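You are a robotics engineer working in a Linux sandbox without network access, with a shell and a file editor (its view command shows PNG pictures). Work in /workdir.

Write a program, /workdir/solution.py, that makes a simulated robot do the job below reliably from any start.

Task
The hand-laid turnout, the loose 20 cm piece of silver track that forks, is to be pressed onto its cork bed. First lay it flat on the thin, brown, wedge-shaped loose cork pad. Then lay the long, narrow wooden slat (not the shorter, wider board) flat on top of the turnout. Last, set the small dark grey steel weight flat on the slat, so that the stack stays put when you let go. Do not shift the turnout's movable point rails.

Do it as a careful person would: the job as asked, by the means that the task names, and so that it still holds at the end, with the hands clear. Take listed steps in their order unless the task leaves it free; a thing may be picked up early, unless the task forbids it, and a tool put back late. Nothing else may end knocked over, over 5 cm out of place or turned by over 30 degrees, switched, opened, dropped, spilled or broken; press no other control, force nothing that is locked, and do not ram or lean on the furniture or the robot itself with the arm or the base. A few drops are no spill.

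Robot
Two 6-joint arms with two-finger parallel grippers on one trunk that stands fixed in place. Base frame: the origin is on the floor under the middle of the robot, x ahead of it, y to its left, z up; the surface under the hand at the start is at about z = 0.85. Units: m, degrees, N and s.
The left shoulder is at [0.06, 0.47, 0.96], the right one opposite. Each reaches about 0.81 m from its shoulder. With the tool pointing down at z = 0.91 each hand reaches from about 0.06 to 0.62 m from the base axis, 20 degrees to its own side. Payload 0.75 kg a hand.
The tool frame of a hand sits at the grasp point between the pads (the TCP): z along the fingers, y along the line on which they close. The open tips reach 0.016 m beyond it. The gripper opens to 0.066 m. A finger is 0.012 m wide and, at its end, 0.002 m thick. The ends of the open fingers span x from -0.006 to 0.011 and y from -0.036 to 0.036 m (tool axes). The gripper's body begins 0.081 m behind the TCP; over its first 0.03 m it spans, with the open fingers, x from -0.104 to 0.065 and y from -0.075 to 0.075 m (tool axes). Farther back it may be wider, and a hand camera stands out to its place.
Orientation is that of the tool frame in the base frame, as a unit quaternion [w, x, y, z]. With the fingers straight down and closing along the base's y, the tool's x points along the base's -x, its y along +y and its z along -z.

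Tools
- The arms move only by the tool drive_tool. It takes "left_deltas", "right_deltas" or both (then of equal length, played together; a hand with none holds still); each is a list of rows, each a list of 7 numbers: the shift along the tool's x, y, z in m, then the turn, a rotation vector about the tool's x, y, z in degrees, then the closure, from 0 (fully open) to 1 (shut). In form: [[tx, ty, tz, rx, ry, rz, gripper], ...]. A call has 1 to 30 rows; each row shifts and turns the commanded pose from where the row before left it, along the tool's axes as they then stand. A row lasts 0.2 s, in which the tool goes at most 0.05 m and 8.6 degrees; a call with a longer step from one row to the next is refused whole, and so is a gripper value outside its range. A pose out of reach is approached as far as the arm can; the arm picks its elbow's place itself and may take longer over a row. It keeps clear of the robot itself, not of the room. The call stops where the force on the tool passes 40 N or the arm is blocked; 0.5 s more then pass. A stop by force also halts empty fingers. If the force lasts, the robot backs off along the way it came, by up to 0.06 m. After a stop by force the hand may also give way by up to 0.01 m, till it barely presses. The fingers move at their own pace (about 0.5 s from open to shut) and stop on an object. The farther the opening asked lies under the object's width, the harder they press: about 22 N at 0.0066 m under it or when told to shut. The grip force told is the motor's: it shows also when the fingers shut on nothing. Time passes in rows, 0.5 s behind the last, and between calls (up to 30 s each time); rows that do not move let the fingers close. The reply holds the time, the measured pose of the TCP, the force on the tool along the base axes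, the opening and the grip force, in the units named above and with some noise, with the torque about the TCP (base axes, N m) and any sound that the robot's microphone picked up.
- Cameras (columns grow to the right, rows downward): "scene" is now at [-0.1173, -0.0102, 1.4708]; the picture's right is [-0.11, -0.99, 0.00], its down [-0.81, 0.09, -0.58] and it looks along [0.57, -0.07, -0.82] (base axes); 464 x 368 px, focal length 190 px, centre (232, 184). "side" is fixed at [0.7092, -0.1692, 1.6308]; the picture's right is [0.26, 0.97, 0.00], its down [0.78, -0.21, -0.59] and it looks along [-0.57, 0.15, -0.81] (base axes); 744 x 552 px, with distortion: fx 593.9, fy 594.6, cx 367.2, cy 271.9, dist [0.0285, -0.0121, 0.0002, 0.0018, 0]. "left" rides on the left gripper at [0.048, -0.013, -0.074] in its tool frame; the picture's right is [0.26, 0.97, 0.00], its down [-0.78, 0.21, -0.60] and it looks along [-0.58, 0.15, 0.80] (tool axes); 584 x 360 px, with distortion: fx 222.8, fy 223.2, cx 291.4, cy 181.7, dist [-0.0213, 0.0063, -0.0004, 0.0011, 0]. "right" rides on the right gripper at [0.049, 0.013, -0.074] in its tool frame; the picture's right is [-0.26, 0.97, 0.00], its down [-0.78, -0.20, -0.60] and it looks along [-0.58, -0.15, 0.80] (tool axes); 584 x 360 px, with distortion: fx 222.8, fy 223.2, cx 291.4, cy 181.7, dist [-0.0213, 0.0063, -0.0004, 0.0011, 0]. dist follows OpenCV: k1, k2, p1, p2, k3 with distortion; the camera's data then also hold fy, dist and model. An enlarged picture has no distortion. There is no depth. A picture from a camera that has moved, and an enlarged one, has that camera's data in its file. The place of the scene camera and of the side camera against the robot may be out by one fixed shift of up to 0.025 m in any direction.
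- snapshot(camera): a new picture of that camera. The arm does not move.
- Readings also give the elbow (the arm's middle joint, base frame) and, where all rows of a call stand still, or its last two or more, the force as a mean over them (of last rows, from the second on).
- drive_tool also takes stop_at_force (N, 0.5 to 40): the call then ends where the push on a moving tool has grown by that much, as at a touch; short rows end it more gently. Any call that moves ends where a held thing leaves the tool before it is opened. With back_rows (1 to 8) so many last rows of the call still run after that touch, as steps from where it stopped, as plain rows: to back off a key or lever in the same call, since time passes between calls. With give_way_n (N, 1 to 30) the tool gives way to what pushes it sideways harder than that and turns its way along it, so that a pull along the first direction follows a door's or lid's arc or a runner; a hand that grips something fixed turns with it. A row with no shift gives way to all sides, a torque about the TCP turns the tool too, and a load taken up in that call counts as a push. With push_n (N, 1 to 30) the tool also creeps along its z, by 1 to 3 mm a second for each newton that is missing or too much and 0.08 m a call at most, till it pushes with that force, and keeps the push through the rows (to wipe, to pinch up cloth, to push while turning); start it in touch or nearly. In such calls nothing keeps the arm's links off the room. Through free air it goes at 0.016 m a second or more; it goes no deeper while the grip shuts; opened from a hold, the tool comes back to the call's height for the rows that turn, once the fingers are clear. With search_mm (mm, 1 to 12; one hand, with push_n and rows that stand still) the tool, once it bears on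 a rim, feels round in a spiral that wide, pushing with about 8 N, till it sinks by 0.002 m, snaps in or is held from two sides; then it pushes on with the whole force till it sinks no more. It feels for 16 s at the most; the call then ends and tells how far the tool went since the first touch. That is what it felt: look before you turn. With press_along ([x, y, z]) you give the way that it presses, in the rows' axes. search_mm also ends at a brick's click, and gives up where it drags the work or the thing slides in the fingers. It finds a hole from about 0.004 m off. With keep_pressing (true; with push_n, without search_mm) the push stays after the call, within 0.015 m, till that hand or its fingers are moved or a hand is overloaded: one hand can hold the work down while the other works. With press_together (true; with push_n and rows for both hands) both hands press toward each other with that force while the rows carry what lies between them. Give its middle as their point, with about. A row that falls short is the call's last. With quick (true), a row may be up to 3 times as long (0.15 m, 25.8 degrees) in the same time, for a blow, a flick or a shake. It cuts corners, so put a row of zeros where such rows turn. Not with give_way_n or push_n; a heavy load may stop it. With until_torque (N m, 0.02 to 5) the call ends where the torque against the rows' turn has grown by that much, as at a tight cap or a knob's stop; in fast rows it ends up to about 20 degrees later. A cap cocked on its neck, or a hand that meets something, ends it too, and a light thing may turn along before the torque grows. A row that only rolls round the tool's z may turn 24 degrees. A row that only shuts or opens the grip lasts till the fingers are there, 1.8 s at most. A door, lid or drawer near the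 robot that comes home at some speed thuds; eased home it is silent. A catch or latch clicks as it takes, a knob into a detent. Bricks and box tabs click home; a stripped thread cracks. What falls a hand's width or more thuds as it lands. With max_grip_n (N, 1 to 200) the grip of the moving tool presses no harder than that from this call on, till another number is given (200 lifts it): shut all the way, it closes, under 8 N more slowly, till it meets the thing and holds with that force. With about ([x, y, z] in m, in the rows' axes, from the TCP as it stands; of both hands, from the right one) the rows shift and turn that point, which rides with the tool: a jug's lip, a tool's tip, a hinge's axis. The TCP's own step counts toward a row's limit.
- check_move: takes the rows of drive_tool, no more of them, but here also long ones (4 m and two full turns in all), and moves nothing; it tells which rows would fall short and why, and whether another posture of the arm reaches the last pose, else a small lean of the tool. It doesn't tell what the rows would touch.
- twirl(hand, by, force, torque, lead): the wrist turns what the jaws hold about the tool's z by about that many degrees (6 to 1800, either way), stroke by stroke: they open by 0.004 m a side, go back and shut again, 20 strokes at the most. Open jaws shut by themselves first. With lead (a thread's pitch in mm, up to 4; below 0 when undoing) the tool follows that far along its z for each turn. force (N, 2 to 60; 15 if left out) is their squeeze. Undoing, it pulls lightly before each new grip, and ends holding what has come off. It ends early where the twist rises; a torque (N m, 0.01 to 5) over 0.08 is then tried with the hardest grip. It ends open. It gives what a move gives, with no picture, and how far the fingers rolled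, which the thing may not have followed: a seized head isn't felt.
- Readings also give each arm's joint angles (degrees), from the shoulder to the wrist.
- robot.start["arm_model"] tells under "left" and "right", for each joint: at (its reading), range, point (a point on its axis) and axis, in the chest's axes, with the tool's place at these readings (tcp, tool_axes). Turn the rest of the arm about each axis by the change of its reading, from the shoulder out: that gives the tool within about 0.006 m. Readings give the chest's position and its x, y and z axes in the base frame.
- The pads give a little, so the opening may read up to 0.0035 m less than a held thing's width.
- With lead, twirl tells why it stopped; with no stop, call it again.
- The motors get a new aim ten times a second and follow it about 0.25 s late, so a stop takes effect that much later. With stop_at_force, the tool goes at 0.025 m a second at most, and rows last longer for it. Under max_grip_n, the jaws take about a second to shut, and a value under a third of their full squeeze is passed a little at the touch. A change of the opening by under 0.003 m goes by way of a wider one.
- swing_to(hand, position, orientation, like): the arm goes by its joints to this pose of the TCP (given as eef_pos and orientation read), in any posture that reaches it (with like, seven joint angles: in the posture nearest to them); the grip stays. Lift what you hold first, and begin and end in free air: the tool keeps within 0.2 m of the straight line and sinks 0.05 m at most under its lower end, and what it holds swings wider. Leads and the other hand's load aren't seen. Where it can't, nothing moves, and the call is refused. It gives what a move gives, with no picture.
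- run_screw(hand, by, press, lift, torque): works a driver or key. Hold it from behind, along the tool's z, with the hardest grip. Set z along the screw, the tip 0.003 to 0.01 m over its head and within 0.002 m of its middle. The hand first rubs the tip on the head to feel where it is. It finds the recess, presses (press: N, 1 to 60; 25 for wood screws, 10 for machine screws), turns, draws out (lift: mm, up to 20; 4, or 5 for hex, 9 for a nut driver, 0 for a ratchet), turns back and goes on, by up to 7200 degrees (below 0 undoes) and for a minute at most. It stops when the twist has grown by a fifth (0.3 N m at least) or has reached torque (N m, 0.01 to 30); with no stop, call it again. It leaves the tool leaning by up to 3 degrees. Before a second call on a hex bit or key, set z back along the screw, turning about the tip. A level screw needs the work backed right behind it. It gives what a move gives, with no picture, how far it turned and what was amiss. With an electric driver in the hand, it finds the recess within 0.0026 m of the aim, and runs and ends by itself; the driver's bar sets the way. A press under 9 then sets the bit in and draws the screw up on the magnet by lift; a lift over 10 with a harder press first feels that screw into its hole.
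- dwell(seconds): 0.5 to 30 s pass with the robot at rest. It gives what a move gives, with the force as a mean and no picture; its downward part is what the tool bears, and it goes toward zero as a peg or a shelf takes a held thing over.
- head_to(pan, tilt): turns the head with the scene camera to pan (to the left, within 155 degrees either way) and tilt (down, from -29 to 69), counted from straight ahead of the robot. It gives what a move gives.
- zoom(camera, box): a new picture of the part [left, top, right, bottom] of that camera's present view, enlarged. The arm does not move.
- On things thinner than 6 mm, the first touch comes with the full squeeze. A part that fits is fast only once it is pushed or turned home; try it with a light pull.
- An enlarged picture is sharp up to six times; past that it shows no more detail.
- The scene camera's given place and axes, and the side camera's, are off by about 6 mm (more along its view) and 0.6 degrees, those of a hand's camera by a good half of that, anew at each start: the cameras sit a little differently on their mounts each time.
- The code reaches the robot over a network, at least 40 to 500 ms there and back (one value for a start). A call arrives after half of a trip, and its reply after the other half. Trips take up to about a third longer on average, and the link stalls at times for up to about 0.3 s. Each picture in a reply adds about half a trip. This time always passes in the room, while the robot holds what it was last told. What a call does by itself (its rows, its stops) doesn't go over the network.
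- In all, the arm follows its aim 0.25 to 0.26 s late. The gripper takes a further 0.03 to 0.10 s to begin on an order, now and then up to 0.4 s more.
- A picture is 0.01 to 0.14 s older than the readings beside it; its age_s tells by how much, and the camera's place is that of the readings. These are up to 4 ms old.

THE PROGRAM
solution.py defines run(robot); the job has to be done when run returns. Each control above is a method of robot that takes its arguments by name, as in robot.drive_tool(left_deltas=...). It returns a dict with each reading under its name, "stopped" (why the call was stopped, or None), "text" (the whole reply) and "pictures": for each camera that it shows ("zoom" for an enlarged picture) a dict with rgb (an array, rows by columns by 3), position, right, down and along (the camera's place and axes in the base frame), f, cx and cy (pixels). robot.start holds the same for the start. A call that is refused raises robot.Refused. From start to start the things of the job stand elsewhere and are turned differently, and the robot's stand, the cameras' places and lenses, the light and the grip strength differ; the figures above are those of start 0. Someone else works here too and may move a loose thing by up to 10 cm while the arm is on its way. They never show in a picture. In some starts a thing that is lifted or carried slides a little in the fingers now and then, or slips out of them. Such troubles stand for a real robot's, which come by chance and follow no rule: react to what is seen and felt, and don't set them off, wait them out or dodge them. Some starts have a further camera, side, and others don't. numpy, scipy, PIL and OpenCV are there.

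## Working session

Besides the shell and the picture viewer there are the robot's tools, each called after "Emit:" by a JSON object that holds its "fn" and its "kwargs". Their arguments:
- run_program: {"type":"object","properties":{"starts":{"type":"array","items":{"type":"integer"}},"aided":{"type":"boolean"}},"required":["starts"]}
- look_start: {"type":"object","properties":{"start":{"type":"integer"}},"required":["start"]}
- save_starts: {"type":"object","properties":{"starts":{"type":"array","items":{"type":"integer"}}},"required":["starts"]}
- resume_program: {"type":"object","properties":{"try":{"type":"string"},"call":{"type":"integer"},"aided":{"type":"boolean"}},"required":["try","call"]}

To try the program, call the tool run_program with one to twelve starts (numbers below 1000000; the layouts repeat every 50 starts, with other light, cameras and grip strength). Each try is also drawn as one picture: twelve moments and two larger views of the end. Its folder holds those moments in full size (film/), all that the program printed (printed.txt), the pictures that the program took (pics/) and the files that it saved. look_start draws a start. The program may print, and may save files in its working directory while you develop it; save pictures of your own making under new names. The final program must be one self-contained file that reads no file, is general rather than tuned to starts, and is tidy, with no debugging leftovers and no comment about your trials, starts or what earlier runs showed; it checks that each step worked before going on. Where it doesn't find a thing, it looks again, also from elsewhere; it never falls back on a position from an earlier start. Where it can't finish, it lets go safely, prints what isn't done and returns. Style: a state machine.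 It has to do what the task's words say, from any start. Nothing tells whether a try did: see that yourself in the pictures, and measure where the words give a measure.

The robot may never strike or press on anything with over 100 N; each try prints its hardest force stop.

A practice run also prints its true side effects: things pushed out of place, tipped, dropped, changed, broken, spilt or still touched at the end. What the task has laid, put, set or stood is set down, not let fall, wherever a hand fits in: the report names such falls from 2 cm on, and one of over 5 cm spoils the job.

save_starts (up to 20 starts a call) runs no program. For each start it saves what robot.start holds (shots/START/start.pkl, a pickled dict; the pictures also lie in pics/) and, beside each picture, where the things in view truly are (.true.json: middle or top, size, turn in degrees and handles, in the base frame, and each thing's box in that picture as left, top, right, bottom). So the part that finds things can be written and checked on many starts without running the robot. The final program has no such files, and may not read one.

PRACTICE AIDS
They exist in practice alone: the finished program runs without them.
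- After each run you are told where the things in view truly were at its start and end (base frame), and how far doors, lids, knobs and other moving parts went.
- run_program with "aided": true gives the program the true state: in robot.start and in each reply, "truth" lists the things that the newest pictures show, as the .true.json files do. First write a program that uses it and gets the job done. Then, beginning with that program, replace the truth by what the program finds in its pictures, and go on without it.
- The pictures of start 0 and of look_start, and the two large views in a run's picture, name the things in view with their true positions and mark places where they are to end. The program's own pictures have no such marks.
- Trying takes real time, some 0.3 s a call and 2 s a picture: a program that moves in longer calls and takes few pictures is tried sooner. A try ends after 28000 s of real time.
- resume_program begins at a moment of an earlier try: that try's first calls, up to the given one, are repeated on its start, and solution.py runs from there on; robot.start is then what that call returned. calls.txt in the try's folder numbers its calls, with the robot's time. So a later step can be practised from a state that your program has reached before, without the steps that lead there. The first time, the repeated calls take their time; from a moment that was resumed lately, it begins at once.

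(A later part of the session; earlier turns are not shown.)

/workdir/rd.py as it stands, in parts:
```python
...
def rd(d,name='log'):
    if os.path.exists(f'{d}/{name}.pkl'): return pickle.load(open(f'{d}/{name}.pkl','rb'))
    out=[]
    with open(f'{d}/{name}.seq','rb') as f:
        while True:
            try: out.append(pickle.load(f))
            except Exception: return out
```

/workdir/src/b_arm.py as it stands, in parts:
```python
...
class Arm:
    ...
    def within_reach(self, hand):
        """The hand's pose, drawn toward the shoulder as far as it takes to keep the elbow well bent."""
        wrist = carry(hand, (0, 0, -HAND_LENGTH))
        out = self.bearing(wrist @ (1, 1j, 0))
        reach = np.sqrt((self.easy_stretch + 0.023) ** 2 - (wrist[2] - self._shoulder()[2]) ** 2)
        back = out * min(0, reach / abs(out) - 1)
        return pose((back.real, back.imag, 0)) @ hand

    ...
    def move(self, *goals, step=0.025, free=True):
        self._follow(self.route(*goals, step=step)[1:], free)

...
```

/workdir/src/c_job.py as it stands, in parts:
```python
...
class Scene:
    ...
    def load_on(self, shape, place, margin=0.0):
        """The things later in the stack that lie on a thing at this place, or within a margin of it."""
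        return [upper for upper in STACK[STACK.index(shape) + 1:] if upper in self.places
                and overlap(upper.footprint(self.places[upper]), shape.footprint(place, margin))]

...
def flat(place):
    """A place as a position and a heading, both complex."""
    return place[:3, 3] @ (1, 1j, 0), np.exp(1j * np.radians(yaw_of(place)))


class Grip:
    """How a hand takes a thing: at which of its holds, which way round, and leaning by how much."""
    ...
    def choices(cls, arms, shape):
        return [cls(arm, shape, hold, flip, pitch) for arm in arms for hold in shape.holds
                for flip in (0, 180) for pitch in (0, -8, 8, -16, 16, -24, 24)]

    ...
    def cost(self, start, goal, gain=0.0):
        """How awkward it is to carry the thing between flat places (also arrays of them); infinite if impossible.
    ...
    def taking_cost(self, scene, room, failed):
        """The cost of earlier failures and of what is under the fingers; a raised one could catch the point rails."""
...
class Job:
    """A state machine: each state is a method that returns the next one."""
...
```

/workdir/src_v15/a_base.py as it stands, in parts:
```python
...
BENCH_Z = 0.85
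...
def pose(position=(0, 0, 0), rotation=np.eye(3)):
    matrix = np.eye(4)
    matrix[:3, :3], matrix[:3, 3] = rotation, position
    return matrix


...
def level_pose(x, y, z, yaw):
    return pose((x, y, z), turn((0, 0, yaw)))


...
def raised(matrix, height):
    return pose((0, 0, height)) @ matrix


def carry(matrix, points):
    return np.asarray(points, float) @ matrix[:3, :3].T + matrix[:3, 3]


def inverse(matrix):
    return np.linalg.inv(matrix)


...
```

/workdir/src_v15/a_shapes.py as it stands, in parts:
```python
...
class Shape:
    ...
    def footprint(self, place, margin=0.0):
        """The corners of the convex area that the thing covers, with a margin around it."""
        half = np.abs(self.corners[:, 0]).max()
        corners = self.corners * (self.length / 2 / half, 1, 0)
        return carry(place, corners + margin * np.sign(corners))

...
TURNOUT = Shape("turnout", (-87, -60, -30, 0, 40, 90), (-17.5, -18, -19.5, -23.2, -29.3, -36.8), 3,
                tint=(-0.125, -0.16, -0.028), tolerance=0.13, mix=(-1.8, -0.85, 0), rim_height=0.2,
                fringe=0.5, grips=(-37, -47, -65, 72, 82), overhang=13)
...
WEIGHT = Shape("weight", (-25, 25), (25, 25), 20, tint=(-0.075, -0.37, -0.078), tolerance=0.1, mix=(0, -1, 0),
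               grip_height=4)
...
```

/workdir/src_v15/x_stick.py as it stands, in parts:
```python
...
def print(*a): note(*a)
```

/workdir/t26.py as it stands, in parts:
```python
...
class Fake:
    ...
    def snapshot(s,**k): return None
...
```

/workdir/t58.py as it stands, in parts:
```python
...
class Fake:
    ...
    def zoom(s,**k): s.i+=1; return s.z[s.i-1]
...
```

```bash
cd /workdir && cat src/a_base.py
```

```text
import copy
from itertools import product

import cv2
import numpy as np
from scipy.optimize import least_squares
from scipy.spatial.transform import Rotation

BENCH_Z = 0.85
TIP = np.array([0.003, 0, 0.0157])     # the middle between the fingertips, from the TCP
HAND_LENGTH = 0.2                      # from the wrist to the TCP
FULL_OPENING = 0.066


# ---------------------------------------------------------------- poses (4 x 4 matrices)

def pose(position=(0, 0, 0), rotation=np.eye(3)):
    matrix = np.eye(4)
    matrix[:3, :3], matrix[:3, 3] = rotation, position
    return matrix


def turn(vector):
    """Rotation matrix of a rotation vector in degrees."""
    return cv2.Rodrigues(np.radians(np.array(vector, float)))[0]


def turn_vector(rotation):
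    return Rotation.from_matrix(rotation).as_rotvec(degrees=True)


def level_pose(x, y, z, yaw):
    return pose((x, y, z), turn((0, 0, yaw)))


def yaw_of(matrix):
    return np.degrees(np.arctan2(matrix[1, 0], matrix[0, 0]))


def wrap(angle, period=360):
    return (angle + period / 2) % period - period / 2


def raised(matrix, height):
    return pose((0, 0, height)) @ matrix


def carry(matrix, points):
    return np.asarray(points, float) @ matrix[:3, :3].T + matrix[:3, 3]


def inverse(matrix):
    return np.linalg.inv(matrix)


def gap(a, b):
    """Shift (m) and turn (degrees) that lead from pose a to pose b."""
    return b[:3, 3] - a[:3, 3], turn_vector(b[:3, :3] @ a[:3, :3].T)


def between(a, b, share):
    shift, spin = gap(a, b)
    return pose(a[:3, 3] + share * shift, turn(share * spin) @ a[:3, :3])


FINGERS_DOWN = pose(rotation=np.diag([-1.0, 1.0, -1.0]))


# ---------------------------------------------------------------- pictures

def blur(image, sigma):
    return cv2.GaussianBlur(image, (0, 0), sigma)


def masked_blur(image, mask, sigma):
    mask = np.float32(mask if image.ndim == 2 else np.dstack([mask] * 3))
    return blur(image * mask, sigma) / (blur(mask, sigma) + 1e-4)


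def disc(radius):
    return cv2.getStructuringElement(cv2.MORPH_ELLIPSE, (2 * radius + 1, 2 * radius + 1))


def shrink(mask, radius):
    return cv2.erode(mask.astype(np.uint8), disc(radius)) > 0


def grow(mask, radius):
    return cv2.dilate(mask.astype(np.uint8), disc(radius)) > 0


LATTICE = np.stack(np.meshgrid(*[np.linspace(-1, 1, 11)] * 3), -1).reshape(-1, 3)


def plane_points(frame, xs, ys):
    """A grid in the xy plane of a frame: rows run along x, columns along y."""
    x, y = np.meshgrid(xs, ys, indexing="ij")
    return carry(frame, np.stack([x, y, np.zeros_like(x)], -1))


class View:
    """A picture, as logarithms of its colours, with the camera that took it."""

    def __init__(self, picture):
        self.log = np.log(np.asarray(picture["rgb"], np.float32) + 4)
        axes = np.array([picture["right"], picture["down"], picture["along"]], float).T
        self.pose = pose(picture["position"], Rotation.from_matrix(axes).as_matrix())
        self.focal = np.array([picture["f"], picture.get("fy", picture["f"])], float)
        self.centre = np.array([picture["cx"], picture["cy"]], float) - 0.5
        self.distortion = np.array(picture.get("dist", np.zeros(5)), float)
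        self.clear = np.ones(self.log.shape[:2], bool)

    @property
    def eye(self):
        return self.pose[:3, 3]

    def project(self, points):
        local = carry(inverse(self.pose), points)
        depth = np.maximum(local[..., 2], 1e-3)
        x, y = local[..., 0] / depth, local[..., 1] / depth
        k1, k2, p1, p2, k3 = self.distortion
        r = np.minimum(x * x + y * y, 4)
        gain = 1 + r * (k1 + r * (k2 + r * k3))
        bent = [x * gain + 2 * p1 * x * y + p2 * (r + 2 * x * x),
                y * gain + 2 * p2 * x * y + p1 * (r + 2 * y * y)]
        return np.stack(bent, -1) * self.focal + self.centre

    def covered_by(self, points):
        """The pixels that a convex body with these corners hides."""
        hull = cv2.convexHull(np.round(self.project(points)).astype(np.int32))
        return cv2.fillConvexPoly(np.zeros(self.clear.shape, np.uint8), hull, 1) > 0

    def without(self, points):
        """The same view with a convex body left out."""
        view = copy.copy(self)
        view.clear = self.clear & ~self.covered_by(points)
        return view

    def hide_fingers(self):
        """Leaves out the large dark parts that reach in from the picture's lower edge."""
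        light = blur(self.log.mean(2), 1)
        dark = grow(shrink(light < np.percentile(light, 90) - 1.05, 3), 3)
        labels = cv2.connectedComponents(dark.astype(np.uint8))[1]
        self.clear = ~grow(dark & np.isin(labels, labels[-1]), 2)

    def fit_fingers(self, opening):
        """Moves a hand's camera, placed in the hand's frame, to where the fingers' outline fits; returns how well."""
        edges = []
        for side in (1, -1):
            flare = 0.083 if side * self.eye[1] > 0 else 0.21
            outline = np.array([[(-1.3 - 30 * flare, 0, -14), (-1.3 - 3 * flare, 0, 13)], [(0.4, 0, 16), (5.6, 0, 16)],
                                [(9.5, 2, 13), (13.3, 8, -4)]])
            edges += list(((outline / 1000 + (0, opening / 2, 0)) * (1, side, 1))[:, ::side])
        rim = np.array([np.linspace(*edge, 7) for edge in edges])
        along = np.diff(self.project(np.array(edges)), axis=1)
        outward = along[..., ::-1] * (1, -1) / np.linalg.norm(along, axis=2, keepdims=True)
        for span, sigma in ((0.011, 3), (0.003, 1.5), (0.0008, 1.2)):
            light = blur(np.exp(self.log).mean(2), sigma)
            steps = np.stack([cv2.Sobel(light, -1, 1, 0), cv2.Sobel(light, -1, 0, 1)], -1)
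            strongest = cv2.dilate(np.linalg.norm(steps, axis=2), disc(int(2 * sigma)))
            steps /= np.hypot(strongest, 3 / sigma * cv2.erode(light, disc(int(3 * sigma))))[..., None]
            pixels = self.project(rim.reshape(-1, 3) - span * LATTICE[:, None]).astype(np.float32)
            found = cv2.remap(steps, pixels, None, cv2.INTER_LINEAR).reshape(-1, *rim.shape[:2], 2)
            support = (found * outward).sum(3).mean((1, 2))
            self.pose = pose(span * LATTICE[support.argmax()]) @ self.pose
        return support.max()

    def sample(self, points, image, mask):
        """The image at a grid of points in space, and which of them lie inside the mask."""
        pixels = self.project(points).astype(np.float32)
        values = cv2.remap(image, pixels, None, cv2.INTER_LINEAR, borderMode=cv2.BORDER_REPLICATE)
        return values, cv2.remap(mask.astype(np.float32), pixels, None, cv2.INTER_LINEAR) > 0.99


def bare_wood(log, valid):
    """Pixels that have the colour of the bench top and lie on no sharp edge."""
    log = blur(log, 0.8)
    light, warmth = log.mean(2), log[..., 0] - log[..., 2]
    top = np.percentile(light[valid], 85)
    usual = np.median(warmth[valid & (light > top - 0.3)])
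    slope = np.hypot(cv2.Sobel(light, -1, 1, 0), cv2.Sobel(light, -1, 0, 1)) / 8
    wood = valid & (light > top - 0.7) & (warmth > usual - 0.22) & (warmth < usual + 0.3)
    return shrink(wood & (slope < 0.05), 2)


def grain(grey, mask, sigma):
    """The wood's fine pattern, freed from lighting and contrast."""
    detail = (masked_blur(grey, mask, sigma) - masked_blur(grey, mask, 3 * sigma)) * mask
    return detail / (np.sqrt(masked_blur(detail * detail, mask, 6 * sigma)) + 0.003)


def pose_jacobian(rays, slope_x, slope_y):
    """How a picture laid onto the bench changes as its camera shifts and turns."""
    shift = np.stack([slope_x, slope_y, -(slope_x * rays[:, 0] + slope_y * rays[:, 1]) / rays[:, 2]], 1)
    return np.hstack([shift, np.cross(rays, shift)])


class BenchMap(View):
    """The scene camera's views joined into one that looks straight down, a pixel to a millimetre.

    The grain of the bench top in it tells where a hand's camera truly is.
    """

    XS = np.arange(0.12, 0.70, 0.001)
    YS = np.arange(-0.50, 0.52, 0.001)

    def __init__(self, views):
        eye = views[0].eye
        self.points = plane_points(pose((0, 0, BENCH_Z)), self.XS, self.YS)
        total, weights = 0, 0
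        for view in views:
            colours, seen = view.sample(self.points, view.log, view.clear)
            weight = cv2.distanceTransform(seen.astype(np.uint8), cv2.DIST_L2, 3) ** 2
            total, weights = total + colours * weight[..., None], weights + weight
        super().__init__({"rgb": np.exp(total / (weights[..., None] + 1e-6)) - 4, "position": eye,
                          "right": (0, 1, 0), "down": (1, 0, 0), "along": (0, 0, -1),
                          "f": 1000 * (eye[2] - BENCH_Z), "cx": 1000 * (eye[1] - self.YS[0]) + 0.5,
                          "cy": 1000 * (eye[0] - self.XS[0]) + 0.5})
        self.clear = weights > 0
        self.wood = bare_wood(self.log, self.clear)
        self.grey = self.log.mean(2)
        self.colour = np.median(self.log[self.wood], 0)
        bright = shrink(blur(self.grey, 1.5) > self.colour.mean() - 0.3, 5)
        _, labels, stats, _ = cv2.connectedComponentsWithStats(bright.astype(np.uint8))
        largest = cv2.findNonZero((labels == 1 + stats[1:, cv2.CC_STAT_AREA].argmax()).astype(np.uint8))
        self.clear &= grow(cv2.fillConvexPoly(np.zeros(labels.shape, np.uint8), cv2.convexHull(largest), 1), 5)
        self.wood &= self.clear
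        self.log = np.log(blur(np.exp(self.log), 0.9))      # evens out the black speckles that sharpening leaves

    def distance_to(self, mask):
        """A function that tells how far places (complex) are from the marked part of the map."""
        distance = cv2.distanceTransform((~mask).astype(np.uint8), cv2.DIST_L2, 3) / 1000

        def look_up(places):
            rows = np.clip((1000 * (places.real - self.XS[0])).astype(int), 0, len(self.XS) - 1)
            columns = np.clip((1000 * (places.imag - self.YS[0])).astype(int), 0, len(self.YS) - 1)
            return distance[rows, columns]
        return look_up

    def _window(self, view, cell):
        """Points, grey values and wood mask of the map under a camera, in cells of `cell` mm."""
        height = view.eye[2] - BENCH_Z
        middle = view.eye - 0.6 * height * view.pose[:3, 2] / view.pose[2, 2]
        reach = min(0.3, 1.7 * height)
        spans = []
        for axis, centre in zip((self.XS, self.YS), middle):
            first, last = np.searchsorted(axis, (centre - reach, centre + reach))
            spans.append(slice(first, last - (last - first) % cell))
        parts = [layer[tuple(spans)].astype(np.float32) for layer in (self.points, self.grey, self.wood)]
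        points, grey, wood = [cv2.resize(part, None, fx=1 / cell, fy=1 / cell, interpolation=cv2.INTER_AREA)
                              for part in parts]
        return points, grey, wood > 0.99

    @staticmethod
    def _lay(view, grey, wood, points):
        """A hand's picture laid onto the bench, without the parts that are too far off to be sharp."""
        values, valid = view.sample(points, grey, wood)
        rays = points - view.eye
        footprint = np.linalg.norm(rays, axis=2) * (rays @ view.pose[:3, 2]) / -rays[..., 2] / view.focal[0]
        return values, valid & (footprint < 0.004)

    def _search(self, view, grey, wood):
        """Moves the view to where its grain fits best, within 6 cm and 6 degrees."""
        cell, margin = 3, 20
        points, map_grey, map_wood = self._window(view, cell)
        pattern = np.pad(grain(map_grey, map_wood, 1.5), margin)
        start, best = view.pose, (-1, view.pose)
        for yaw in (-6, -3, 0, 3, 6):
            view.pose = pose(start[:3, 3], turn((0, 0, yaw)) @ start[:3, :3])
            values, valid = self._lay(view, blur(grey, 1), wood, points)
            patch = grain(values, valid, 1.5)
            energy = cv2.matchTemplate(pattern ** 2, valid.astype(np.float32), cv2.TM_CCORR)
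            score = cv2.matchTemplate(pattern, patch, cv2.TM_CCORR) / np.sqrt((energy + 10) * ((patch ** 2).sum() + 10))
            row, column = np.unravel_index(score.argmax(), score.shape)
            if score.max() > best[0]:
                best = score.max(), pose(np.array([row - margin, column - margin, 0]) * cell / 1000) @ view.pose
        view.pose = best[1]

    def register(self, view, search=False):
        """Corrects the view's pose by the grain.

        Returns the normal equations of the last step, or None if the grain does not match. Their
        unknowns are the camera's shift and turn and the tilt of the camera that made the map.
        """
        grey, wood = view.log.mean(2), bare_wood(view.log, view.clear)
        if search:
            self._search(view, grey, wood)
        for cell, sigma in ((3, 1.3), (2, 1.0), (1, 1.1)):
            points, map_grey, map_wood = self._window(view, cell)
            smooth = blur(grey, max(0.3, 0.27e-3 * cell * view.focal[0] / (view.eye[2] - BENCH_Z)))
            for _ in range(8):
                values, valid = self._lay(view, smooth, wood, points)
                valid &= map_wood
                used = shrink(valid, 1)
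                if used.sum() * cell ** 2 < 2000:
                    return None
                seen, known = grain(values, valid, sigma), grain(map_grey, valid, sigma)
                slopes = [cv2.Sobel(seen + known, -1, dx, 1 - dx)[used] / (0.016 * cell) for dx in (0, 1)]
                jacobian = np.hstack([pose_jacobian(points[used] - view.eye, *slopes),
                                      -pose_jacobian(points[used] - self.eye, *slopes)[:, 3:5]])
                weighted = jacobian / (0.1 + masked_blur((seen - known) ** 2, valid, 4)[used, None])
                matrix, vector = weighted.T @ jacobian, weighted.T @ (seen - known)[used]
                step = 1.5 * np.linalg.solve(matrix[:6, :6], vector[:6])
                if np.abs(step[:3]).max() > 0.25 * (view.eye[2] - BENCH_Z):
                    return None
                view.pose = pose(view.eye + step[:3], turn(np.degrees(step[3:])) @ view.pose[:3, :3])
                if np.abs(step[:3]).max() < 5e-5 * cell and np.abs(step[3:]).max() < 3e-4 * cell:
                    break
        return (matrix, vector) if np.corrcoef(seen[used], known[used])[0, 1] > 0.45 else None


def camera_tilt(equations):
    """The turn of the map's camera that makes the map agree best with several registered views."""
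    matrix, vector = np.eye(2) / np.radians(0.2) ** 2, np.zeros(2)
    for full, right in equations:
        coupling = full[6:, :6] @ np.linalg.inv(full[:6, :6])
        matrix += full[6:, 6:] - coupling @ full[:6, 6:]
        vector += right[6:] - coupling @ right[:6]
    return np.append(np.degrees(np.linalg.solve(matrix, vector)), 0)
```

```bash
cd /workdir && cmp solution.py final_v15.py && echo same; cat rd.py ed.py; df -h /workdir | tail -1; cat > t89.py <<'E'
# every slip of the turnout in the aided logs: height before it, throw bar before and after
import sys,glob,numpy as np
from rd import rd
for f in sorted(glob.glob('runs/*/log.seq')):
    d=f[:-8]
    try: tr=[l.split() for l in open(d+'/trace.txt') if l.split() and l.split()[0].isdigit()]
    except Exception: continue
    plan=None; ev=[]
    for w in tr:
        if len(w)>2 and w[2]=='PLAN': plan=w; trav=''
        if len(w)>2 and w[2]=='travel': trav=' '.join(w[3:])
        if len(w)>2 and w[2]=='TROUBLE' and plan and plan[3]=='turnout' and ('left the tool' in ' '.join(w) or 'slipped' in w): ev.append((int(w[0]),plan,trav))
    if not ev: continue
    L=rd(d)
    def bar(rng):
        for j in rng:
            for t in L[j][2].get('truth') or []:
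                if t['name']=='throw bar': return t['now']*1e3
    for i,plan,trav in ev:
        print(d[5:],i,plan[4],plan[6],trav,bar(range(i-1,0,-1)),bar(range(min(i+4,len(L)-1),len(L))))
E
timeout 300 python3 t89.py; ls runs | cut -c1-3 | uniq -c | tr '\n' ' '; ls runs/*/trace.txt | wc -l
```

```text
same
import pickle,os
def rd(d,name='log'):
    if os.path.exists(f'{d}/{name}.pkl'): return pickle.load(open(f'{d}/{name}.pkl','rb'))
    out=[]
    with open(f'{d}/{name}.seq','rb') as f:
        while True:
            try: out.append(pickle.load(f))
            except Exception: return out
def sub(f,a,b):
    s=open(f).read(); assert s.count(a)==1,(f,a,s.count(a))
    open(f,'w').write(s.replace(a,b))
A,C,B,Z='src/a_shapes.py','src/c_job.py','src/b_arm.py','src/a_base.py'
/dev/vda        252G   12G   70G  15% /
030_start33 36 right -0.037 [24, 24, 24] 0.0 0.0
052_start1016 68 right -0.037  0.0 0.0
052_start1021 24 left -0.037 [27, 27, 27] -0.0 0.0
058_start1102 35 right -0.037  0.0 0.0
      1 003       3 004       1 005      12 006       4 007       4 008       4 009       3 010       2 011       6 012      12 013       2 014      10 015      11 016       4 017      12 018       8 019       4 020       4 021       4 022      12 023       6 024       6 025       8 026       6 027       3 028      10 029       4 030       1 031       1 032       4 033       1 034       4 035       4 036       4 037       6 038      10 039       3 041       3 042       5 043       3 044       6 045      10 046       3 047       1 048       1 049       1 050       1 051      12 052       1 053       1 054       1 055       1 056       4 057      10 058      12 059       1 060       1 061       1 062       1 063       1 064       1 065       1 066      12 067       1 068       1 069       1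 070 209
```

```bash
cd /workdir && cat > t90.py <<'E'
import glob,re,collections,sys
H=collections.defaultdict(list); slips=collections.Counter()
for f in sorted(glob.glob('runs/*/trace.txt')):
    if f[5:8]<sys.argv[1]: continue
    plan=None
    for l in open(f):
        w=l.split()
        if len(w)>2 and w[2]=='PLAN': plan=w; trav=0; k=0
        if len(w)>2 and w[2]=='travel' and plan:
            trav=max(map(int,re.findall(r'\d+',' '.join(w[3:])))); H[plan[3],plan[11],k].append((trav,f[5:-10])); k+=1
        if len(w)>2 and w[2]=='TROUBLE' and plan and ('left the tool' in l or 'slipped' in l): slips[plan[3],trav]+=1
for k in sorted(H): print(k,sorted(collections.Counter(h for h,_ in H[k]).items()))
print(sorted(slips.items()))
print([n for k in H if k[0]=='turnout' for h,n in H[k] if h>35])
E
python3 t90.py 028; cat t88.py | head -60; ls shots | tr '\n' ' '
```

```text
('slat', 'seat', 0) [(24, 15), (25, 6), (27, 8), (28, 1), (30, 1), (31, 5), (44, 3), (45, 1)]
('slat', 'seat', 1) [(30, 34), (31, 2)]
('slat', 'spot', 0) [(24, 15), (25, 5), (26, 1), (27, 1), (44, 8), (45, 4)]
('turnout', 'seat', 0) [(24, 8), (27, 23), (28, 3), (29, 1), (45, 1)]
('turnout', 'seat', 1) [(27, 23), (28, 7), (31, 3), (32, 1)]
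('turnout', 'spot', 0) [(24, 11), (27, 3), (29, 1), (44, 1), (45, 1)]
('weight', 'seat', 0) [(24, 35), (25, 3), (27, 1), (34, 3)]
('weight', 'seat', 1) [(34, 35)]
('weight', 'spot', 0) [(24, 25), (25, 2), (34, 1)]
[(('slat', 24), 2), (('slat', 28), 1), (('slat', 30), 1), (('slat', 44), 1), (('slat', 45), 1), (('turnout', 0), 3), (('turnout', 24), 1), (('turnout', 27), 1), (('weight', 0), 3), (('weight', 24), 7), (('weight', 25), 1), (('weight', 34), 1)]
['045_start1', '052_start1004', '052_start1004']
import json,glob,sys,collections,numpy as np
R=collections.defaultdict(list)
for f in sorted(glob.glob(f'runs/{sys.argv[1]}_*/pinch.jl')):
    last=[0,0]
    for l in open(f):
        r=json.loads(l); S=r['steps']; ch=[]
        for i,s in enumerate(S):
            if max(abs(s[5][0]-last[0]),abs(s[5][1]-last[1]))>0.04: ch.append((s[0],last,s[5]))
            last=s[5]
        n=sum(s[0]=='rest' for s in S); snap=any(s[0]=='rest' and s[2]<20.2 for s in S)
        R[r['v']].append((n,snap,bool([c for c in ch if c[0]!='touch']),S[-1][0]=='squeeze',S[-1][1]-S[0][1],any(s[0] in('p11','p16') for s in S)))
        if ch: print(f[5:18],'v',r['v'],ch,[(s[0],s[2]) for s in S][-6:])
for v,x in sorted(R.items()):
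    x=np.array(x,float); print(v,len(x),'stuck',(x[:,0]>0).sum(),'rests %.1f'%x[:,0].mean(),'snap',x[:,1].sum(),'moved',x[:,2].sum(),'ok',x[:,3].sum(),'time %.1f'%x[:,4].mean(),'hard',x[:,5].sum())
0 1 10 11 12 13 14 15 16 17 18 19 2 20 21 22 23 24 25 26 27 28 29 3 30 31 32 33 34 35 36 37 38 39 4 40 41 42 43 44 45 46 47 48 49 5 6 7 8 9 
```

```bash
cd /workdir && cat > src/exp_drop.py <<'E'


import json
class Drop(Job):
    n = 0
    def bar(self):
        o = self.robot.snapshot(camera="scene")
        T = {t['name']: t for t in o['truth']}
        for box in self.scene.boxes:
            if 'throw bar' not in T:
                T.update({t['name']: t for t in self.robot.zoom(camera="scene", box=box)['truth']})
        return T.get('throw bar', {}).get('now'), T.get('point blades', {}).get('now'), T.get('hand-laid turnout', {}).get('tilt')
    def decide(self):
        print('   bar', self.bar())
        if self.n >= 9:
            return None
        scene = self.scene
        if scene.load_on(TURNOUT, scene.places[TURNOUT]):
            return Job.decide(self)
        room = scene.room(TURNOUT)
        p = flat(scene.places[TURNOUT])
        self.grip = min((g for g in Grip.choices(self.arms, TURNOUT) if not g.drags), key=lambda g: g.cost(p, p) + g.taking_cost(scene, room, []))
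        self.goal, self.purpose = scene.places[TURNOUT], 'drop'
        return self.approach
    def transport(self):
        if self.purpose != 'drop':
            return Job.transport(self)
        arm = self.grip.arm
        kind = self.n % 3; self.n += 1
        here = arm.hand @ self.held
        h = (0.024, 0.044, 0.044)[kind]
        up = raised(here, BENCH_Z + h - here[2, 3])
        w = self.scene.places[WEIGHT]
        rel = carry(inverse(here), w[:3, 3]); s = np.sign(rel[1])
        if kind < 2 or self.n < 6:
            arm.move(up @ inverse(self.held), up @ pose((0, -s * 0.012, 0)) @ inverse(self.held), step=0.02)
            arm.asked_opening = 0.034
            arm.move(up @ level_pose(0, s * 0.004 - s * 0.02 * (abs(rel[1]) < 0.07), 0, 7 * (-1) ** self.n) @ inverse(self.held), step=0.02)
            print('flat drop', h, end='')
        else:
            c = carry(inverse(here), WEIGHT.footprint(w)); c = c[np.argmin(s * c[:, 1])]
            over = up @ pose((c[0] + 0.04, c[1] - s * 0.006, 0))
            arm.move(up @ inverse(self.held), arm.within_reach(over @ inverse(self.held)), step=0.02)
            print('drop on corner', h, end='')
        return self.let_go
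def run(robot):
    try:
        Drop(robot).run()
    except Exception:
        traceback.print_exc()
E
cd src; cat a_base.py a_shapes.py b_arm.py c_job.py dev.py exp_drop.py > ../solution.py; python3 -m py_compile ../solution.py
```

```text
(no output)
```

Emit:
{"fn": "run_program", "kwargs": {"starts": [1315,1308,1304], "aided": true}}

```text
start 1315: the program ran to its end; ended at 908 s after 566 calls; force stops 0; side effects: none; picture: runs/071_start1315/film.png
truly, at the start (base frame, m): hand-laid turnout middle [0.359, -0.06, 0.851], turned -90.0 degrees; cork turnout pad middle [0.288, -0.166, 0.851], turned -90.0 degrees; wooden slat middle [0.432, 0.059, 0.852], turned 65.0 degrees; steel gluing weight middle [0.303, 0.076, 0.86], turned 154.0 degrees; point blades middle [0.326, -0.052, 0.852], turned to 0.0 degrees (shut 0.0, open 1.0); sanding block middle [0.535, 0.275, 0.865], turned -86.0 degrees; glue spreader middle [0.61, 0.08, 0.852], turned -90.0 degrees; scrap of sandpaper middle [0.62, 0.026, 0.852]; basswood tie board middle [0.522, -0.38, 0.851], turned -90.0 degrees; dried glue flake middle [0.626, -0.116, 0.85], turned -90.0 degrees; needle file middle [0.629, -0.088, 0.851], turned -55.0 degrees; track cleaning block middle [0.615, 0.28, 0.859], turned -82.0 degrees; nippers handle middle [0.724, 0.12, 0.857], turned to -0.0 degrees (shut 0.0, open 56.0); spool of solder middle [0.598, 0.38, 0.866], turned -90.0 degrees; yellow foam shim middle [0.721, -0.041, 0.851], turned -90.0 degrees; art brush middle [0.39, -0.535, 0.855], turned -2.0 degrees
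truly, at the end (base frame, m): hand-laid turnout middle [0.35, -0.04, 0.851], turned -120.0 degrees; cork turnout pad middle [0.288, -0.166, 0.851], turned -90.0 degrees; wooden slat middle [0.342, -0.033, 0.855], turned 164.0 degrees; steel gluing weight middle [0.303, 0.076, 0.86], turned 154.0 degrees; art brush middle [0.39, -0.535, 0.855], turned -2.0 degrees; tie stain jar lid middle [0.39, -0.61, 0.895], turned -90.0 degrees; tie stain jar middle [0.39, -0.61, 0.874], turned -90.0 degrees; basswood tie board middle [0.522, -0.38, 0.851], turned -90.0 degrees; sanding block middle [0.535, 0.275, 0.865], turned -86.0 degrees; pencil middle [0.515, 0.5, 0.854], turned -87.0 degrees; teaspoon middle [0.29, -0.65, 0.857], turned -85.0 degrees; offcut of ties middle [0.565, 0.46, 0.851], turned -75.0 degrees; spool of solder middle [0.598, 0.38, 0.866], turned -90.0 degrees; tumbler middle [0.49, -0.65, 0.896], turned -90.0 degrees; offcut of ties middle [0.58, 0.495, 0.851], turned -35.0 degrees; throw bar middle [0.283, 0.014, 0.851], slid to 0.0019 (shut 0.0, open 0.002)
truly, parts that move: point blades turns from 0 (shut) to 1 (open) degrees: 0 at the start, 0 to 1.2 on the way, 1.2 at the end; nippers handle turns from 0 (shut) to 56 (open) degrees: -0 at the start, -0 to -0 on the way, -0 at the end; throw bar slides from 0 (shut) to 2 (open) mm: 0 at the start, 0 to 1.9 on the way, 1.9 at the end
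   bar (0.0, 0.0, 90)
approach: the turnout is not where it was
   bar (0.0, 0.0, 90)
flat drop 0.024   bar (0.0, 0.0, 90)
flat drop 0.044   bar (0.0, 0.0, 90)
flat drop 0.044   bar (0.0, 0.0, 90)
flat drop 0.024   bar (0.0, 0.0, 90)
flat drop 0.044   bar (0.0, 0.0, 90)
drop on corner 0.044   bar (0.0, 0.0, 92)
look_around: not found: turnout
look_around: not found: turnout
look_around: not found: turnout
look_around: not found: turnout
look_around: not found: turnout
look_around: not found: turnout
look_around: not found: turnout
look_around: not found: turnout
look_around: not found: turnout
look_around: not found: turnout
look_around: not found: turnout
look_around: not found: turnout
look_around: not found: turnout
look_around: not found: turnout
look_around: not found: turnout
look_around: not found: turnout
Not done: the turnout is not seen lying on the cork pad.
Not done: the slat is not seen lying on the turnout.
Not done: the weight is not seen lying on the slat.

start 1308: the program ran to its end; ended at 336 s after 257 calls; force stops 0; side effects: none; picture: runs/071_start1308/film.png
truly, at the start (base frame, m): hand-laid turnout middle [0.359, 0.04, 0.851], turned -90.0 degrees; cork turnout pad middle [0.406, -0.148, 0.851], turned -92.0 degrees; wooden slat middle [0.414, 0.251, 0.852], turned 0.0 degrees; steel gluing weight middle [0.336, 0.131, 0.86], turned 21.0 degrees; point blades middle [0.326, 0.048, 0.852], turned to 0.0 degrees (shut 0.0, open 1.0); throw bar middle [0.273, 0.051, 0.851], slid to 0.0 (shut 0.0, open 0.002); sanding block middle [0.535, 0.375, 0.865], turned -86.0 degrees; track cleaning block middle [0.615, 0.38, 0.859], turned -82.0 degrees; tie stub middle [0.585, 0.174, 0.851], turned -40.0 degrees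; glue spreader middle [0.61, 0.18, 0.852], turned -90.0 degrees; spool of solder middle [0.598, 0.48, 0.866], turned -90.0 degrees; basswood tie board middle [0.522, -0.28, 0.851], turned -90.0 degrees; needle file middle [0.629, 0.011, 0.851], turned -55.0 degrees; scrap of sandpaper middle [0.62, 0.126, 0.852]; pencil middle [0.515, 0.6, 0.854], turned -87.0 degrees; nippers handle middle [0.724, 0.22, 0.857], turned to -0.0 degrees (shut 0.0, open 56.0)
truly, at the end (base frame, m): hand-laid turnout middle [0.351, 0.098, 0.851], turned 73.0 degrees; cork turnout pad middle [0.406, -0.149, 0.851], turned -92.0 degrees; wooden slat middle [0.414, 0.251, 0.852], turned 0.0 degrees; steel gluing weight middle [0.336, 0.131, 0.86], turned 21.0 degrees; tie stain jar lid middle [0.39, -0.51, 0.895], turned -90.0 degrees; art brush middle [0.39, -0.435, 0.855], turned -2.0 degrees; tie stain jar middle [0.39, -0.51, 0.874], turned -90.0 degrees; teaspoon middle [0.29, -0.55, 0.857], turned -85.0 degrees; throw bar middle [0.266, 0.112, 0.852], slid to 0.0 (shut 0.0, open 0.002); sanding block middle [0.535, 0.375, 0.865], turned -86.0 degrees; paper cup middle [0.39, -0.64, 0.906], turned -90.0 degrees; tumbler middle [0.49, -0.55, 0.896], turned -90.0 degrees; point blades middle [0.317, 0.1, 0.851], turned to 0.0 degrees (shut 0.0, open 1.0); basswood tie board middle [0.522, -0.28, 0.851], turned -90.0 degrees; sponge middle [0.59, -0.48, 0.866]; pencil middle [0.515, 0.6, 0.854], turned -87.0 degrees
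truly, parts that move: point blades turns from 0 (shut) to 1 (open) degrees: 0 at the start, 0 to 0.6 on the way, 0 at the end; throw bar slides from 0 (shut) to 2 (open) mm: 0 at the start, 0 to 0.9 on the way, 0 at the end; nippers handle turns from 0 (shut) to 56 (open) degrees: -0 at the start, -0 to -0 on the way, -0 at the end
   bar (0.0, 0.0, 90)
approach: the turnout is not where it was
   bar (0.0, None, 90)
flat drop 0.024   bar (0.0, None, 90)
flat drop 0.044   bar (None, None, 90)
transport: right arm: stopped in row 4 (right hand): the held thing left the tool; the commanded pose is now the measured one
   bar (0.0001, None, 91)
flat drop 0.024   bar (0.0001, None, 91)
flat drop 0.044   bar (None, 0.1, 91)
drop on corner 0.044   bar (0.0001, 0.1, 90)
flat drop 0.024   bar (0.0001, 0.1, 90)
flat drop 0.044   bar (0.0, 0.0, 90)
drop on corner 0.044   bar (0.0, 0.0, 90)

start 1304: the program ran to its end; ended at 511 s after 394 calls; force stops 0; side effects: none; picture: runs/071_start1304/film.png
truly, at the start (base frame, m): hand-laid turnout middle [0.409, 0.04, 0.851], turned -90.0 degrees; cork turnout pad middle [0.336, -0.061, 0.851], turned 45.0 degrees; wooden slat middle [0.458, 0.274, 0.852], turned 98.0 degrees; steel gluing weight middle [0.438, 0.107, 0.86], turned 42.0 degrees; point blades middle [0.376, 0.048, 0.852], turned to 0.0 degrees (shut 0.0, open 1.0); throw bar middle [0.323, 0.051, 0.851], slid to 0.0 (shut 0.0, open 0.002); sanding block middle [0.585, 0.375, 0.865], turned -86.0 degrees; glue spreader middle [0.66, 0.18, 0.852], turned -90.0 degrees; scrap of sandpaper middle [0.67, 0.126, 0.852]; basswood tie board middle [0.572, -0.28, 0.851], turned -90.0 degrees; dried glue flake middle [0.676, -0.016, 0.85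], turned -90.0 degrees; needle file middle [0.679, 0.011, 0.851], turned -55.0 degrees; track cleaning block middle [0.665, 0.38, 0.859], turned -82.0 degrees; spool of solder middle [0.648, 0.48, 0.866], turned -90.0 degrees; art brush middle [0.44, -0.435, 0.855], turned -2.0 degrees; nippers handle middle [0.774, 0.22, 0.857], turned to -0.0 degrees (shut 0.0, open 56.0)
truly, at the end (base frame, m): hand-laid turnout middle [0.403, -0.03, 0.851], turned -76.0 degrees; cork turnout pad middle [0.335, -0.105, 0.851], turned 51.0 degrees; wooden slat middle [0.458, 0.274, 0.852], turned 98.0 degrees; steel gluing weight middle [0.438, 0.107, 0.86], turned 42.0 degrees; tie stain jar lid middle [0.44, -0.51, 0.895], turned -90.0 degrees; art brush middle [0.44, -0.435, 0.855], turned -2.0 degrees; tie stain jar middle [0.44, -0.51, 0.874], turned -90.0 degrees; teaspoon middle [0.34, -0.55, 0.857], turned -85.0 degrees; paper cup middle [0.44, -0.64, 0.906], turned -90.0 degrees; tumbler middle [0.54, -0.55, 0.896], turned -90.0 degrees; sanding block middle [0.585, 0.375, 0.865], turned -86.0 degrees; basswood tie board middle [0.572, -0.28, 0.851], turned -90.0 degrees; throw bar middle [0.317, -0.037, 0.851], slid to 0.0018 (shut 0.0, open 0.002); point blades middle [0.369, -0.029, 0.852], turned to 1.2 degrees (shut 0.0, open 1.0)
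truly, parts that move: point blades turns from 0 (shut) to 1 (open) degrees: 0 at the start, 0 to 1.2 on the way, 1.2 at the end; throw bar slides from 0 (shut) to 2 (open) mm: 0 at the start, 0 to 1.8 on the way, 1.8 at the end; nippers handle turns from 0 (shut) to 56 (open) degrees: -0 at the start, -0 to -0 on the way, -0 at the end
   bar (0.0, 0.0, 90)
flat drop 0.024   bar (0.0, 0.0, 90)
flat drop 0.044   bar (0.0003, 0.2, 90)
flat drop 0.044   bar (0.0003, None, 90)
flat drop 0.024   bar (None, None, 89)
grasp: the turnout is not properly between the fingers
   bar (None, None, 90)
grasp: the turnout is not properly between the fingers
   bar (None, None, 90)
flat drop 0.044   bar (0.0004, None, 90)
drop on corner 0.044   bar (0.0004, None, 90)
flat drop 0.024   bar (0.0004, 0.3, 89)
grasp: right arm: stopped in row 6 (right hand): the held thing left the tool; the commanded pose is now the measured one
   bar (0.0, 0.0, 89)
grasp: right arm: stopped in row 5 (right hand): the held thing left the tool; the commanded pose is now the measured one
   bar (0.0001, 0.1, 89)
flat drop 0.044   bar (0.0001, 0.1, 89)
grasp: right arm: stopped in row 6 (right hand): the held thing left the tool; the commanded pose is now the measured one
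   bar (0.0007, 0.5, 89)
grasp: right arm: stopped in row 5 (right hand): the held thing left the tool; the commanded pose is now the measured one
   bar (0.0005, 0.3, 89)
transport: right arm: stopped in row 5 (right hand): the held thing left the tool; the commanded pose is now the measured one
   bar (0.0018, 1.2, 90)
```

```bash
cd /workdir && cp final_v15.py solution.py
```

```text
(no output)
```

Emit:
{"fn": "run_program", "kwargs": {"starts": [1317,1319]}}

```text
start 1317: the program ran to its end; ended at 211 s after 134 calls; force stops 0; side effects: none; picture: runs/072_start1317/film.png
truly, at the start (base frame, m): hand-laid turnout middle [0.359, -0.06, 0.851], turned -90.0 degrees; cork turnout pad middle [0.466, -0.208, 0.851], turned -73.0 degrees; wooden slat middle [0.401, 0.143, 0.852], turned -116.0 degrees; steel gluing weight middle [0.391, -0.013, 0.86], turned -5.0 degrees; point blades middle [0.326, -0.052, 0.852], turned to 0.0 degrees (shut 0.0, open 1.0); tie stub middle [0.585, 0.074, 0.851], turned -40.0 degrees; sanding block middle [0.535, 0.275, 0.865], turned -86.0 degrees; glue spreader middle [0.61, 0.08, 0.852], turned -90.0 degrees; scrap of sandpaper middle [0.62, 0.026, 0.852]; track cleaning block middle [0.615, 0.28, 0.859], turned -82.0 degrees; dried glue flake middle [0.626, -0.116, 0.85], turned -90.0 degrees; basswood tie board middle [0.522, -0.38, 0.851], turned -90.0 degrees; needle file middle [0.629, -0.088, 0.851], turned -55.0 degrees; nippers handle middle [0.724, 0.12, 0.857], turned to -0.0 degrees (shut 0.0, open 56.0); spool of solder middle [0.598, 0.38, 0.866], turned -90.0 degrees; yellow foam shim middle [0.721, -0.041, 0.851], turned -90.0 degrees
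truly, at the end (base frame, m): hand-laid turnout middle [0.456, -0.213, 0.854], turned -156.0 degrees; cork turnout pad middle [0.466, -0.208, 0.851], turned -73.0 degrees; wooden slat middle [0.462, -0.208, 0.858], turned -70.0 degrees; steel gluing weight middle [0.461, -0.209, 0.87], turned -70.0 degrees; art brush middle [0.39, -0.535, 0.855], turned -2.0 degrees; tie stain jar lid middle [0.39, -0.61, 0.895], turned -90.0 degrees; basswood tie board middle [0.522, -0.38, 0.851], turned -90.0 degrees; tie stain jar middle [0.39, -0.61, 0.874], turned -90.0 degrees; point blades middle [0.45, -0.179, 0.855], turned to 0.0 degrees (shut 0.0, open 1.0); sanding block middle [0.535, 0.275, 0.865], turned -86.0 degrees; pencil middle [0.515, 0.5, 0.854], turned -87.0 degrees; teaspoon middle [0.29, -0.65, 0.857], turned -85.0 degrees; spool of solder middle [0.598, 0.38, 0.866], turned -90.0 degrees; tumbler middle [0.49, -0.65, 0.896], turned -90.0 degrees; paper cup middle [0.39, -0.74, 0.906], turned -90.0 degrees; track cleaning block middle [0.615, 0.28, 0.859], turned -82.0 degrees
truly, parts that move: point blades turns from 0 (shut) to 1 (open) degrees: 0 at the start, 0 to 0 on the way, 0 at the end; nippers handle turns from 0 (shut) to 56 (open) degrees: -0 at the start, -0 to -0 on the way, -0 at the end; throw bar slides from 0 (shut) to 2 (open) mm: 0 at the start, 0 to 0 on the way, 0 at the end
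Done: turnout on the cork pad, slat on the turnout, weight on the slat.

start 1319: the program ran to its end; ended at 256 s after 164 calls; force stops 0; side effects: none; picture: runs/072_start1319/film.png
truly, at the start (base frame, m): hand-laid turnout middle [0.309, -0.06, 0.851], turned -90.0 degrees; cork turnout pad middle [0.404, -0.184, 0.851], turned -81.0 degrees; wooden slat middle [0.411, 0.137, 0.852], turned 179.0 degrees; steel gluing weight middle [0.419, 0.041, 0.86], turned 174.0 degrees; point blades middle [0.276, -0.052, 0.852], turned to 0.0 degrees (shut 0.0, open 1.0); throw bar middle [0.223, -0.049, 0.851], slid to 0.0 (shut 0.0, open 0.002); tie stub middle [0.535, 0.074, 0.851], turned -40.0 degrees; sanding block middle [0.485, 0.275, 0.865], turned -86.0 degrees; glue spreader middle [0.56, 0.08, 0.852], turned -90.0 degrees; scrap of sandpaper middle [0.57, 0.026, 0.852]; track cleaning block middle [0.565, 0.28, 0.859], turned -82.0 degrees; basswood tie board middle [0.472, -0.38, 0.851], turned -90.0 degrees; needle file middle [0.579, -0.089, 0.851], turned -55.0 degrees; dried glue flake middle [0.576, -0.116, 0.85], turned -90.0 degrees; nippers handle middle [0.674, 0.12, 0.857], turned to -0.0 degrees (shut 0.0, open 56.0); spool of solder middle [0.548, 0.38, 0.866], turned -90.0 degrees
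truly, at the end (base frame, m): hand-laid turnout middle [0.395, -0.189, 0.854], turned -164.0 degrees; cork turnout pad middle [0.404, -0.184, 0.851], turned -81.0 degrees; wooden slat middle [0.398, -0.187, 0.858], turned 103.0 degrees; steel gluing weight middle [0.397, -0.187, 0.87], turned 103.0 degrees; art brush middle [0.34, -0.535, 0.855], turned -2.0 degrees; tie stain jar lid middle [0.34, -0.61, 0.895], turned -90.0 degrees; basswood tie board middle [0.472, -0.38, 0.851], turned -90.0 degrees; sanding block middle [0.485, 0.275, 0.865], turned -86.0 degrees; tie stain jar middle [0.34, -0.61, 0.874], turned -90.0 degrees; pencil middle [0.465, 0.5, 0.854], turned -87.0 degrees; point blades middle [0.393, -0.155, 0.855], turned to 0.0 degrees (shut 0.0, open 1.0); spool of solder middle [0.548, 0.38, 0.866], turned -90.0 degrees; throw bar middle [0.382, -0.103, 0.854], slid to 0.0 (shut 0.0, open 0.002); teaspoon middle [0.24, -0.65, 0.857], turned -85.0 degrees; track cleaning block middle [0.565, 0.28, 0.859], turned -82.0 degrees; tumbler middle [0.44, -0.65, 0.896], turned -90.0 degrees
truly, parts that move: point blades turns from 0 (shut) to 1 (open) degrees: 0 at the start, 0 to 0 on the way, 0 at the end; throw bar slides from 0 (shut) to 2 (open) mm: 0 at the start, 0 to 0 on the way, 0 at the end; nippers handle turns from 0 (shut) to 56 (open) degrees: -0 at the start, -0 to -0 on the way, -0 at the end
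Done: turnout on the cork pad, slat on the turnout, weight on the slat.
```

```bash
cd /workdir; ls runs/071_start1304/pics | grep png | tr '\n' ' ' | cut -c1-3000; echo; grep -nE "TROUBLE|travel|footing|PLAN" runs/071_start1304/trace.txt | cut -c1-150 | tail -30;  grep -nE "TROUBLE|travel|footing|PLAN|find" runs/071_start1315/trace.txt | cut -c1-150 | sed -n 40,75p
```

```text
000_left.png 000_right.png 000_scene.png 000_side.png 004_scene.png 005_zoom.png 006_zoom.png 007_zoom.png 009_zoom.png 010_scene.png 012_left.png 015_left.png 028_left.png 036_zoom.png 037_zoom.png 038_scene.png 040_left.png 043_left.png 056_left.png 063_zoom.png 064_zoom.png 065_scene.png 067_left.png 070_left.png 088_left.png 096_zoom.png 097_zoom.png 098_scene.png 100_left.png 102_left.png 119_left.png 126_zoom.png 127_zoom.png 128_scene.png 129_zoom.png 130_zoom.png 132_left.png 134_left.png 154_zoom.png 155_zoom.png 156_scene.png 157_zoom.png 158_zoom.png 160_right.png 162_right.png 182_zoom.png 183_zoom.png 184_scene.png 185_zoom.png 186_zoom.png 188_left.png 190_left.png 203_left.png 210_zoom.png 211_zoom.png 212_scene.png 214_right.png 216_right.png 226_right.png 231_zoom.png 232_zoom.png 233_scene.png 235_right.png 237_right.png 256_right.png 262_zoom.png 263_zoom.png 264_scene.png 266_right.png 268_right.png 287_zoom.png 288_zoom.png 289_scene.png 291_right.png 293_right.png 317_zoom.png 318_zoom.png 319_scene.png 321_right.png 323_right.png 339_right.png 345_zoom.png 346_zoom.png 347_scene.png 349_right.png 351_right.png 373_zoom.png 374_zoom.png 375_scene.png 377_right.png 379_right.png 399_zoom.png 400_zoom.png 401_scene.png 403_right.png 405_right.png 423_right.png 428_zoom.png 429_zoom.png 430_scene.png 

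22:  0   0.0    footing [ 0.  0. -0.] [0. 0.]
49:  0   0.0    footing [0. 0. 0.] [0. 0.]
76:  0   0.0    footing [ 0.  0. -0.] [0. 0.]
107:  0   0.0    footing [0. 0. 0.] [0. 0.]
137:  0   0.0    footing [-8.38 -0.24 -0.  ] [0. 3.]
150:  0   0.0 TROUBLE the turnout is not properly between the fingers
167:  0   0.0    footing [0. 0. 0.] [0. 0.]
181:  0   0.0 TROUBLE the turnout is not properly between the fingers
198:  0   0.0    footing [ 0.  0. -0.] [0. 0.]
226:  0   0.0    footing [ 0.  0. -0.] [0. 0.]
251:  0   0.0    footing [ 0.  0. -0.] [0. 0.]
284:  0   0.0    footing [-8.38 -0.24 -0.  ] [0. 3.]
298:  0   0.0 TROUBLE right arm: stopped in row 6 (right hand): the held thing left the tool; the commanded pose is now the measured one
316:  0   0.0    footing [-8.38 -0.24 -0.  ] [0. 3.]
334:  0   0.0 TROUBLE right arm: stopped in row 5 (right hand): the held thing left the tool; the commanded pose is now the measured one
351:  0   0.0    footing [0. 0. 0.] [3. 3.]
383:  0   0.0    footing [8.38 0.24 0.  ] [3. 0.]
399:  0   0.0 TROUBLE right arm: stopped in row 6 (right hand): the held thing left the tool; the commanded pose is now the measured one
416:  0   0.0    footing [-8.38 -0.24 -0.  ] [0. 3.]
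431:  0   0.0 TROUBLE right arm: stopped in row 5 (right hand): the held thing left the tool; the commanded pose is now the measured one
448:  0   0.0    footing [-8.38 -0.24 -0.  ] [0. 3.]
466:  0   0.0 TROUBLE right arm: stopped in row 5 (right hand): the held thing left the tool; the commanded pose is now the measured one
206:  0   0.0    find weight (array([294.71,  86.73, 850.  ]), np.float64(154.5)) 0.89
207:  0   0.0    find slat (array([425.62,  71.45, 850.  ]), np.float64(65.8)) 0.68
208:  0   0.0    find turnout None 0.66
209:  0   0.0    find cork pad (array([ 279.38, -154.24,  850.  ]), np.float64(-85.1)) 0.87
212:  0   0.0    find turnout None 0.66
214:  0   0.0    find turnout None 0.66
216:  0   0.0    find turnout (array([343.2,  38.9, 850. ]), np.float64(-1.9)) 0.75
218:  0   0.0 PLAN slat left offset 0.015 flip 180 pitch 8 spot [ 0.34 -0.02  0.85] 165 cost 14.7 
228:  0   0.0    footing [ 0.  0. -0.] [0. 0.]
241:  0   0.0    travel [27, 27, 27]
253:  0   0.0    find weight (array([294.71,  86.73, 850.  ]), np.float64(154.5)) 0.89
254:  0   0.0    find slat (array([338.77, -21.4 , 850.  ]), np.float64(165.1)) 0.88
255:  0   0.0    find turnout None 0.66
256:  0   0.0    find cork pad (array([ 279.3 , -154.17,  850.  ]), np.float64(-85.1)) 0.87
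259:  0   0.0    find turnout None 0.66
261:  0   0.0    find turnout None 0.66
263:  0   0.0    find turnout None 0.66
265:  0   0.0    find turnout None 0.66
267:  0   0.0    find turnout None 0.66
269:  0   0.0    find turnout None 0.66
271:  0   0.0    find turnout None 0.66
273:  0   0.0    find turnout None 0.66
274:  0   0.0    find turnout None 0.60
275:  0   0.0    find turnout None 0.60
276:  0   0.0    find turnout None 0.60
277:  0   0.0    find turnout None 0.60
278:  0   0.0    find turnout None 0.60
279:  0   0.0    find turnout None 0.60
280:  0   0.0    find turnout None 0.60
281:  0   0.0    find turnout None 0.60
282:  0   0.0    find turnout None 0.60
283:  0   0.0    find turnout None 0.54
284:  0   0.0    find turnout None 0.54
285:  0   0.0    find turnout None 0.54
286:  0   0.0    find turnout None 0.54
287:  0   0.0    find turnout None 0.54
```

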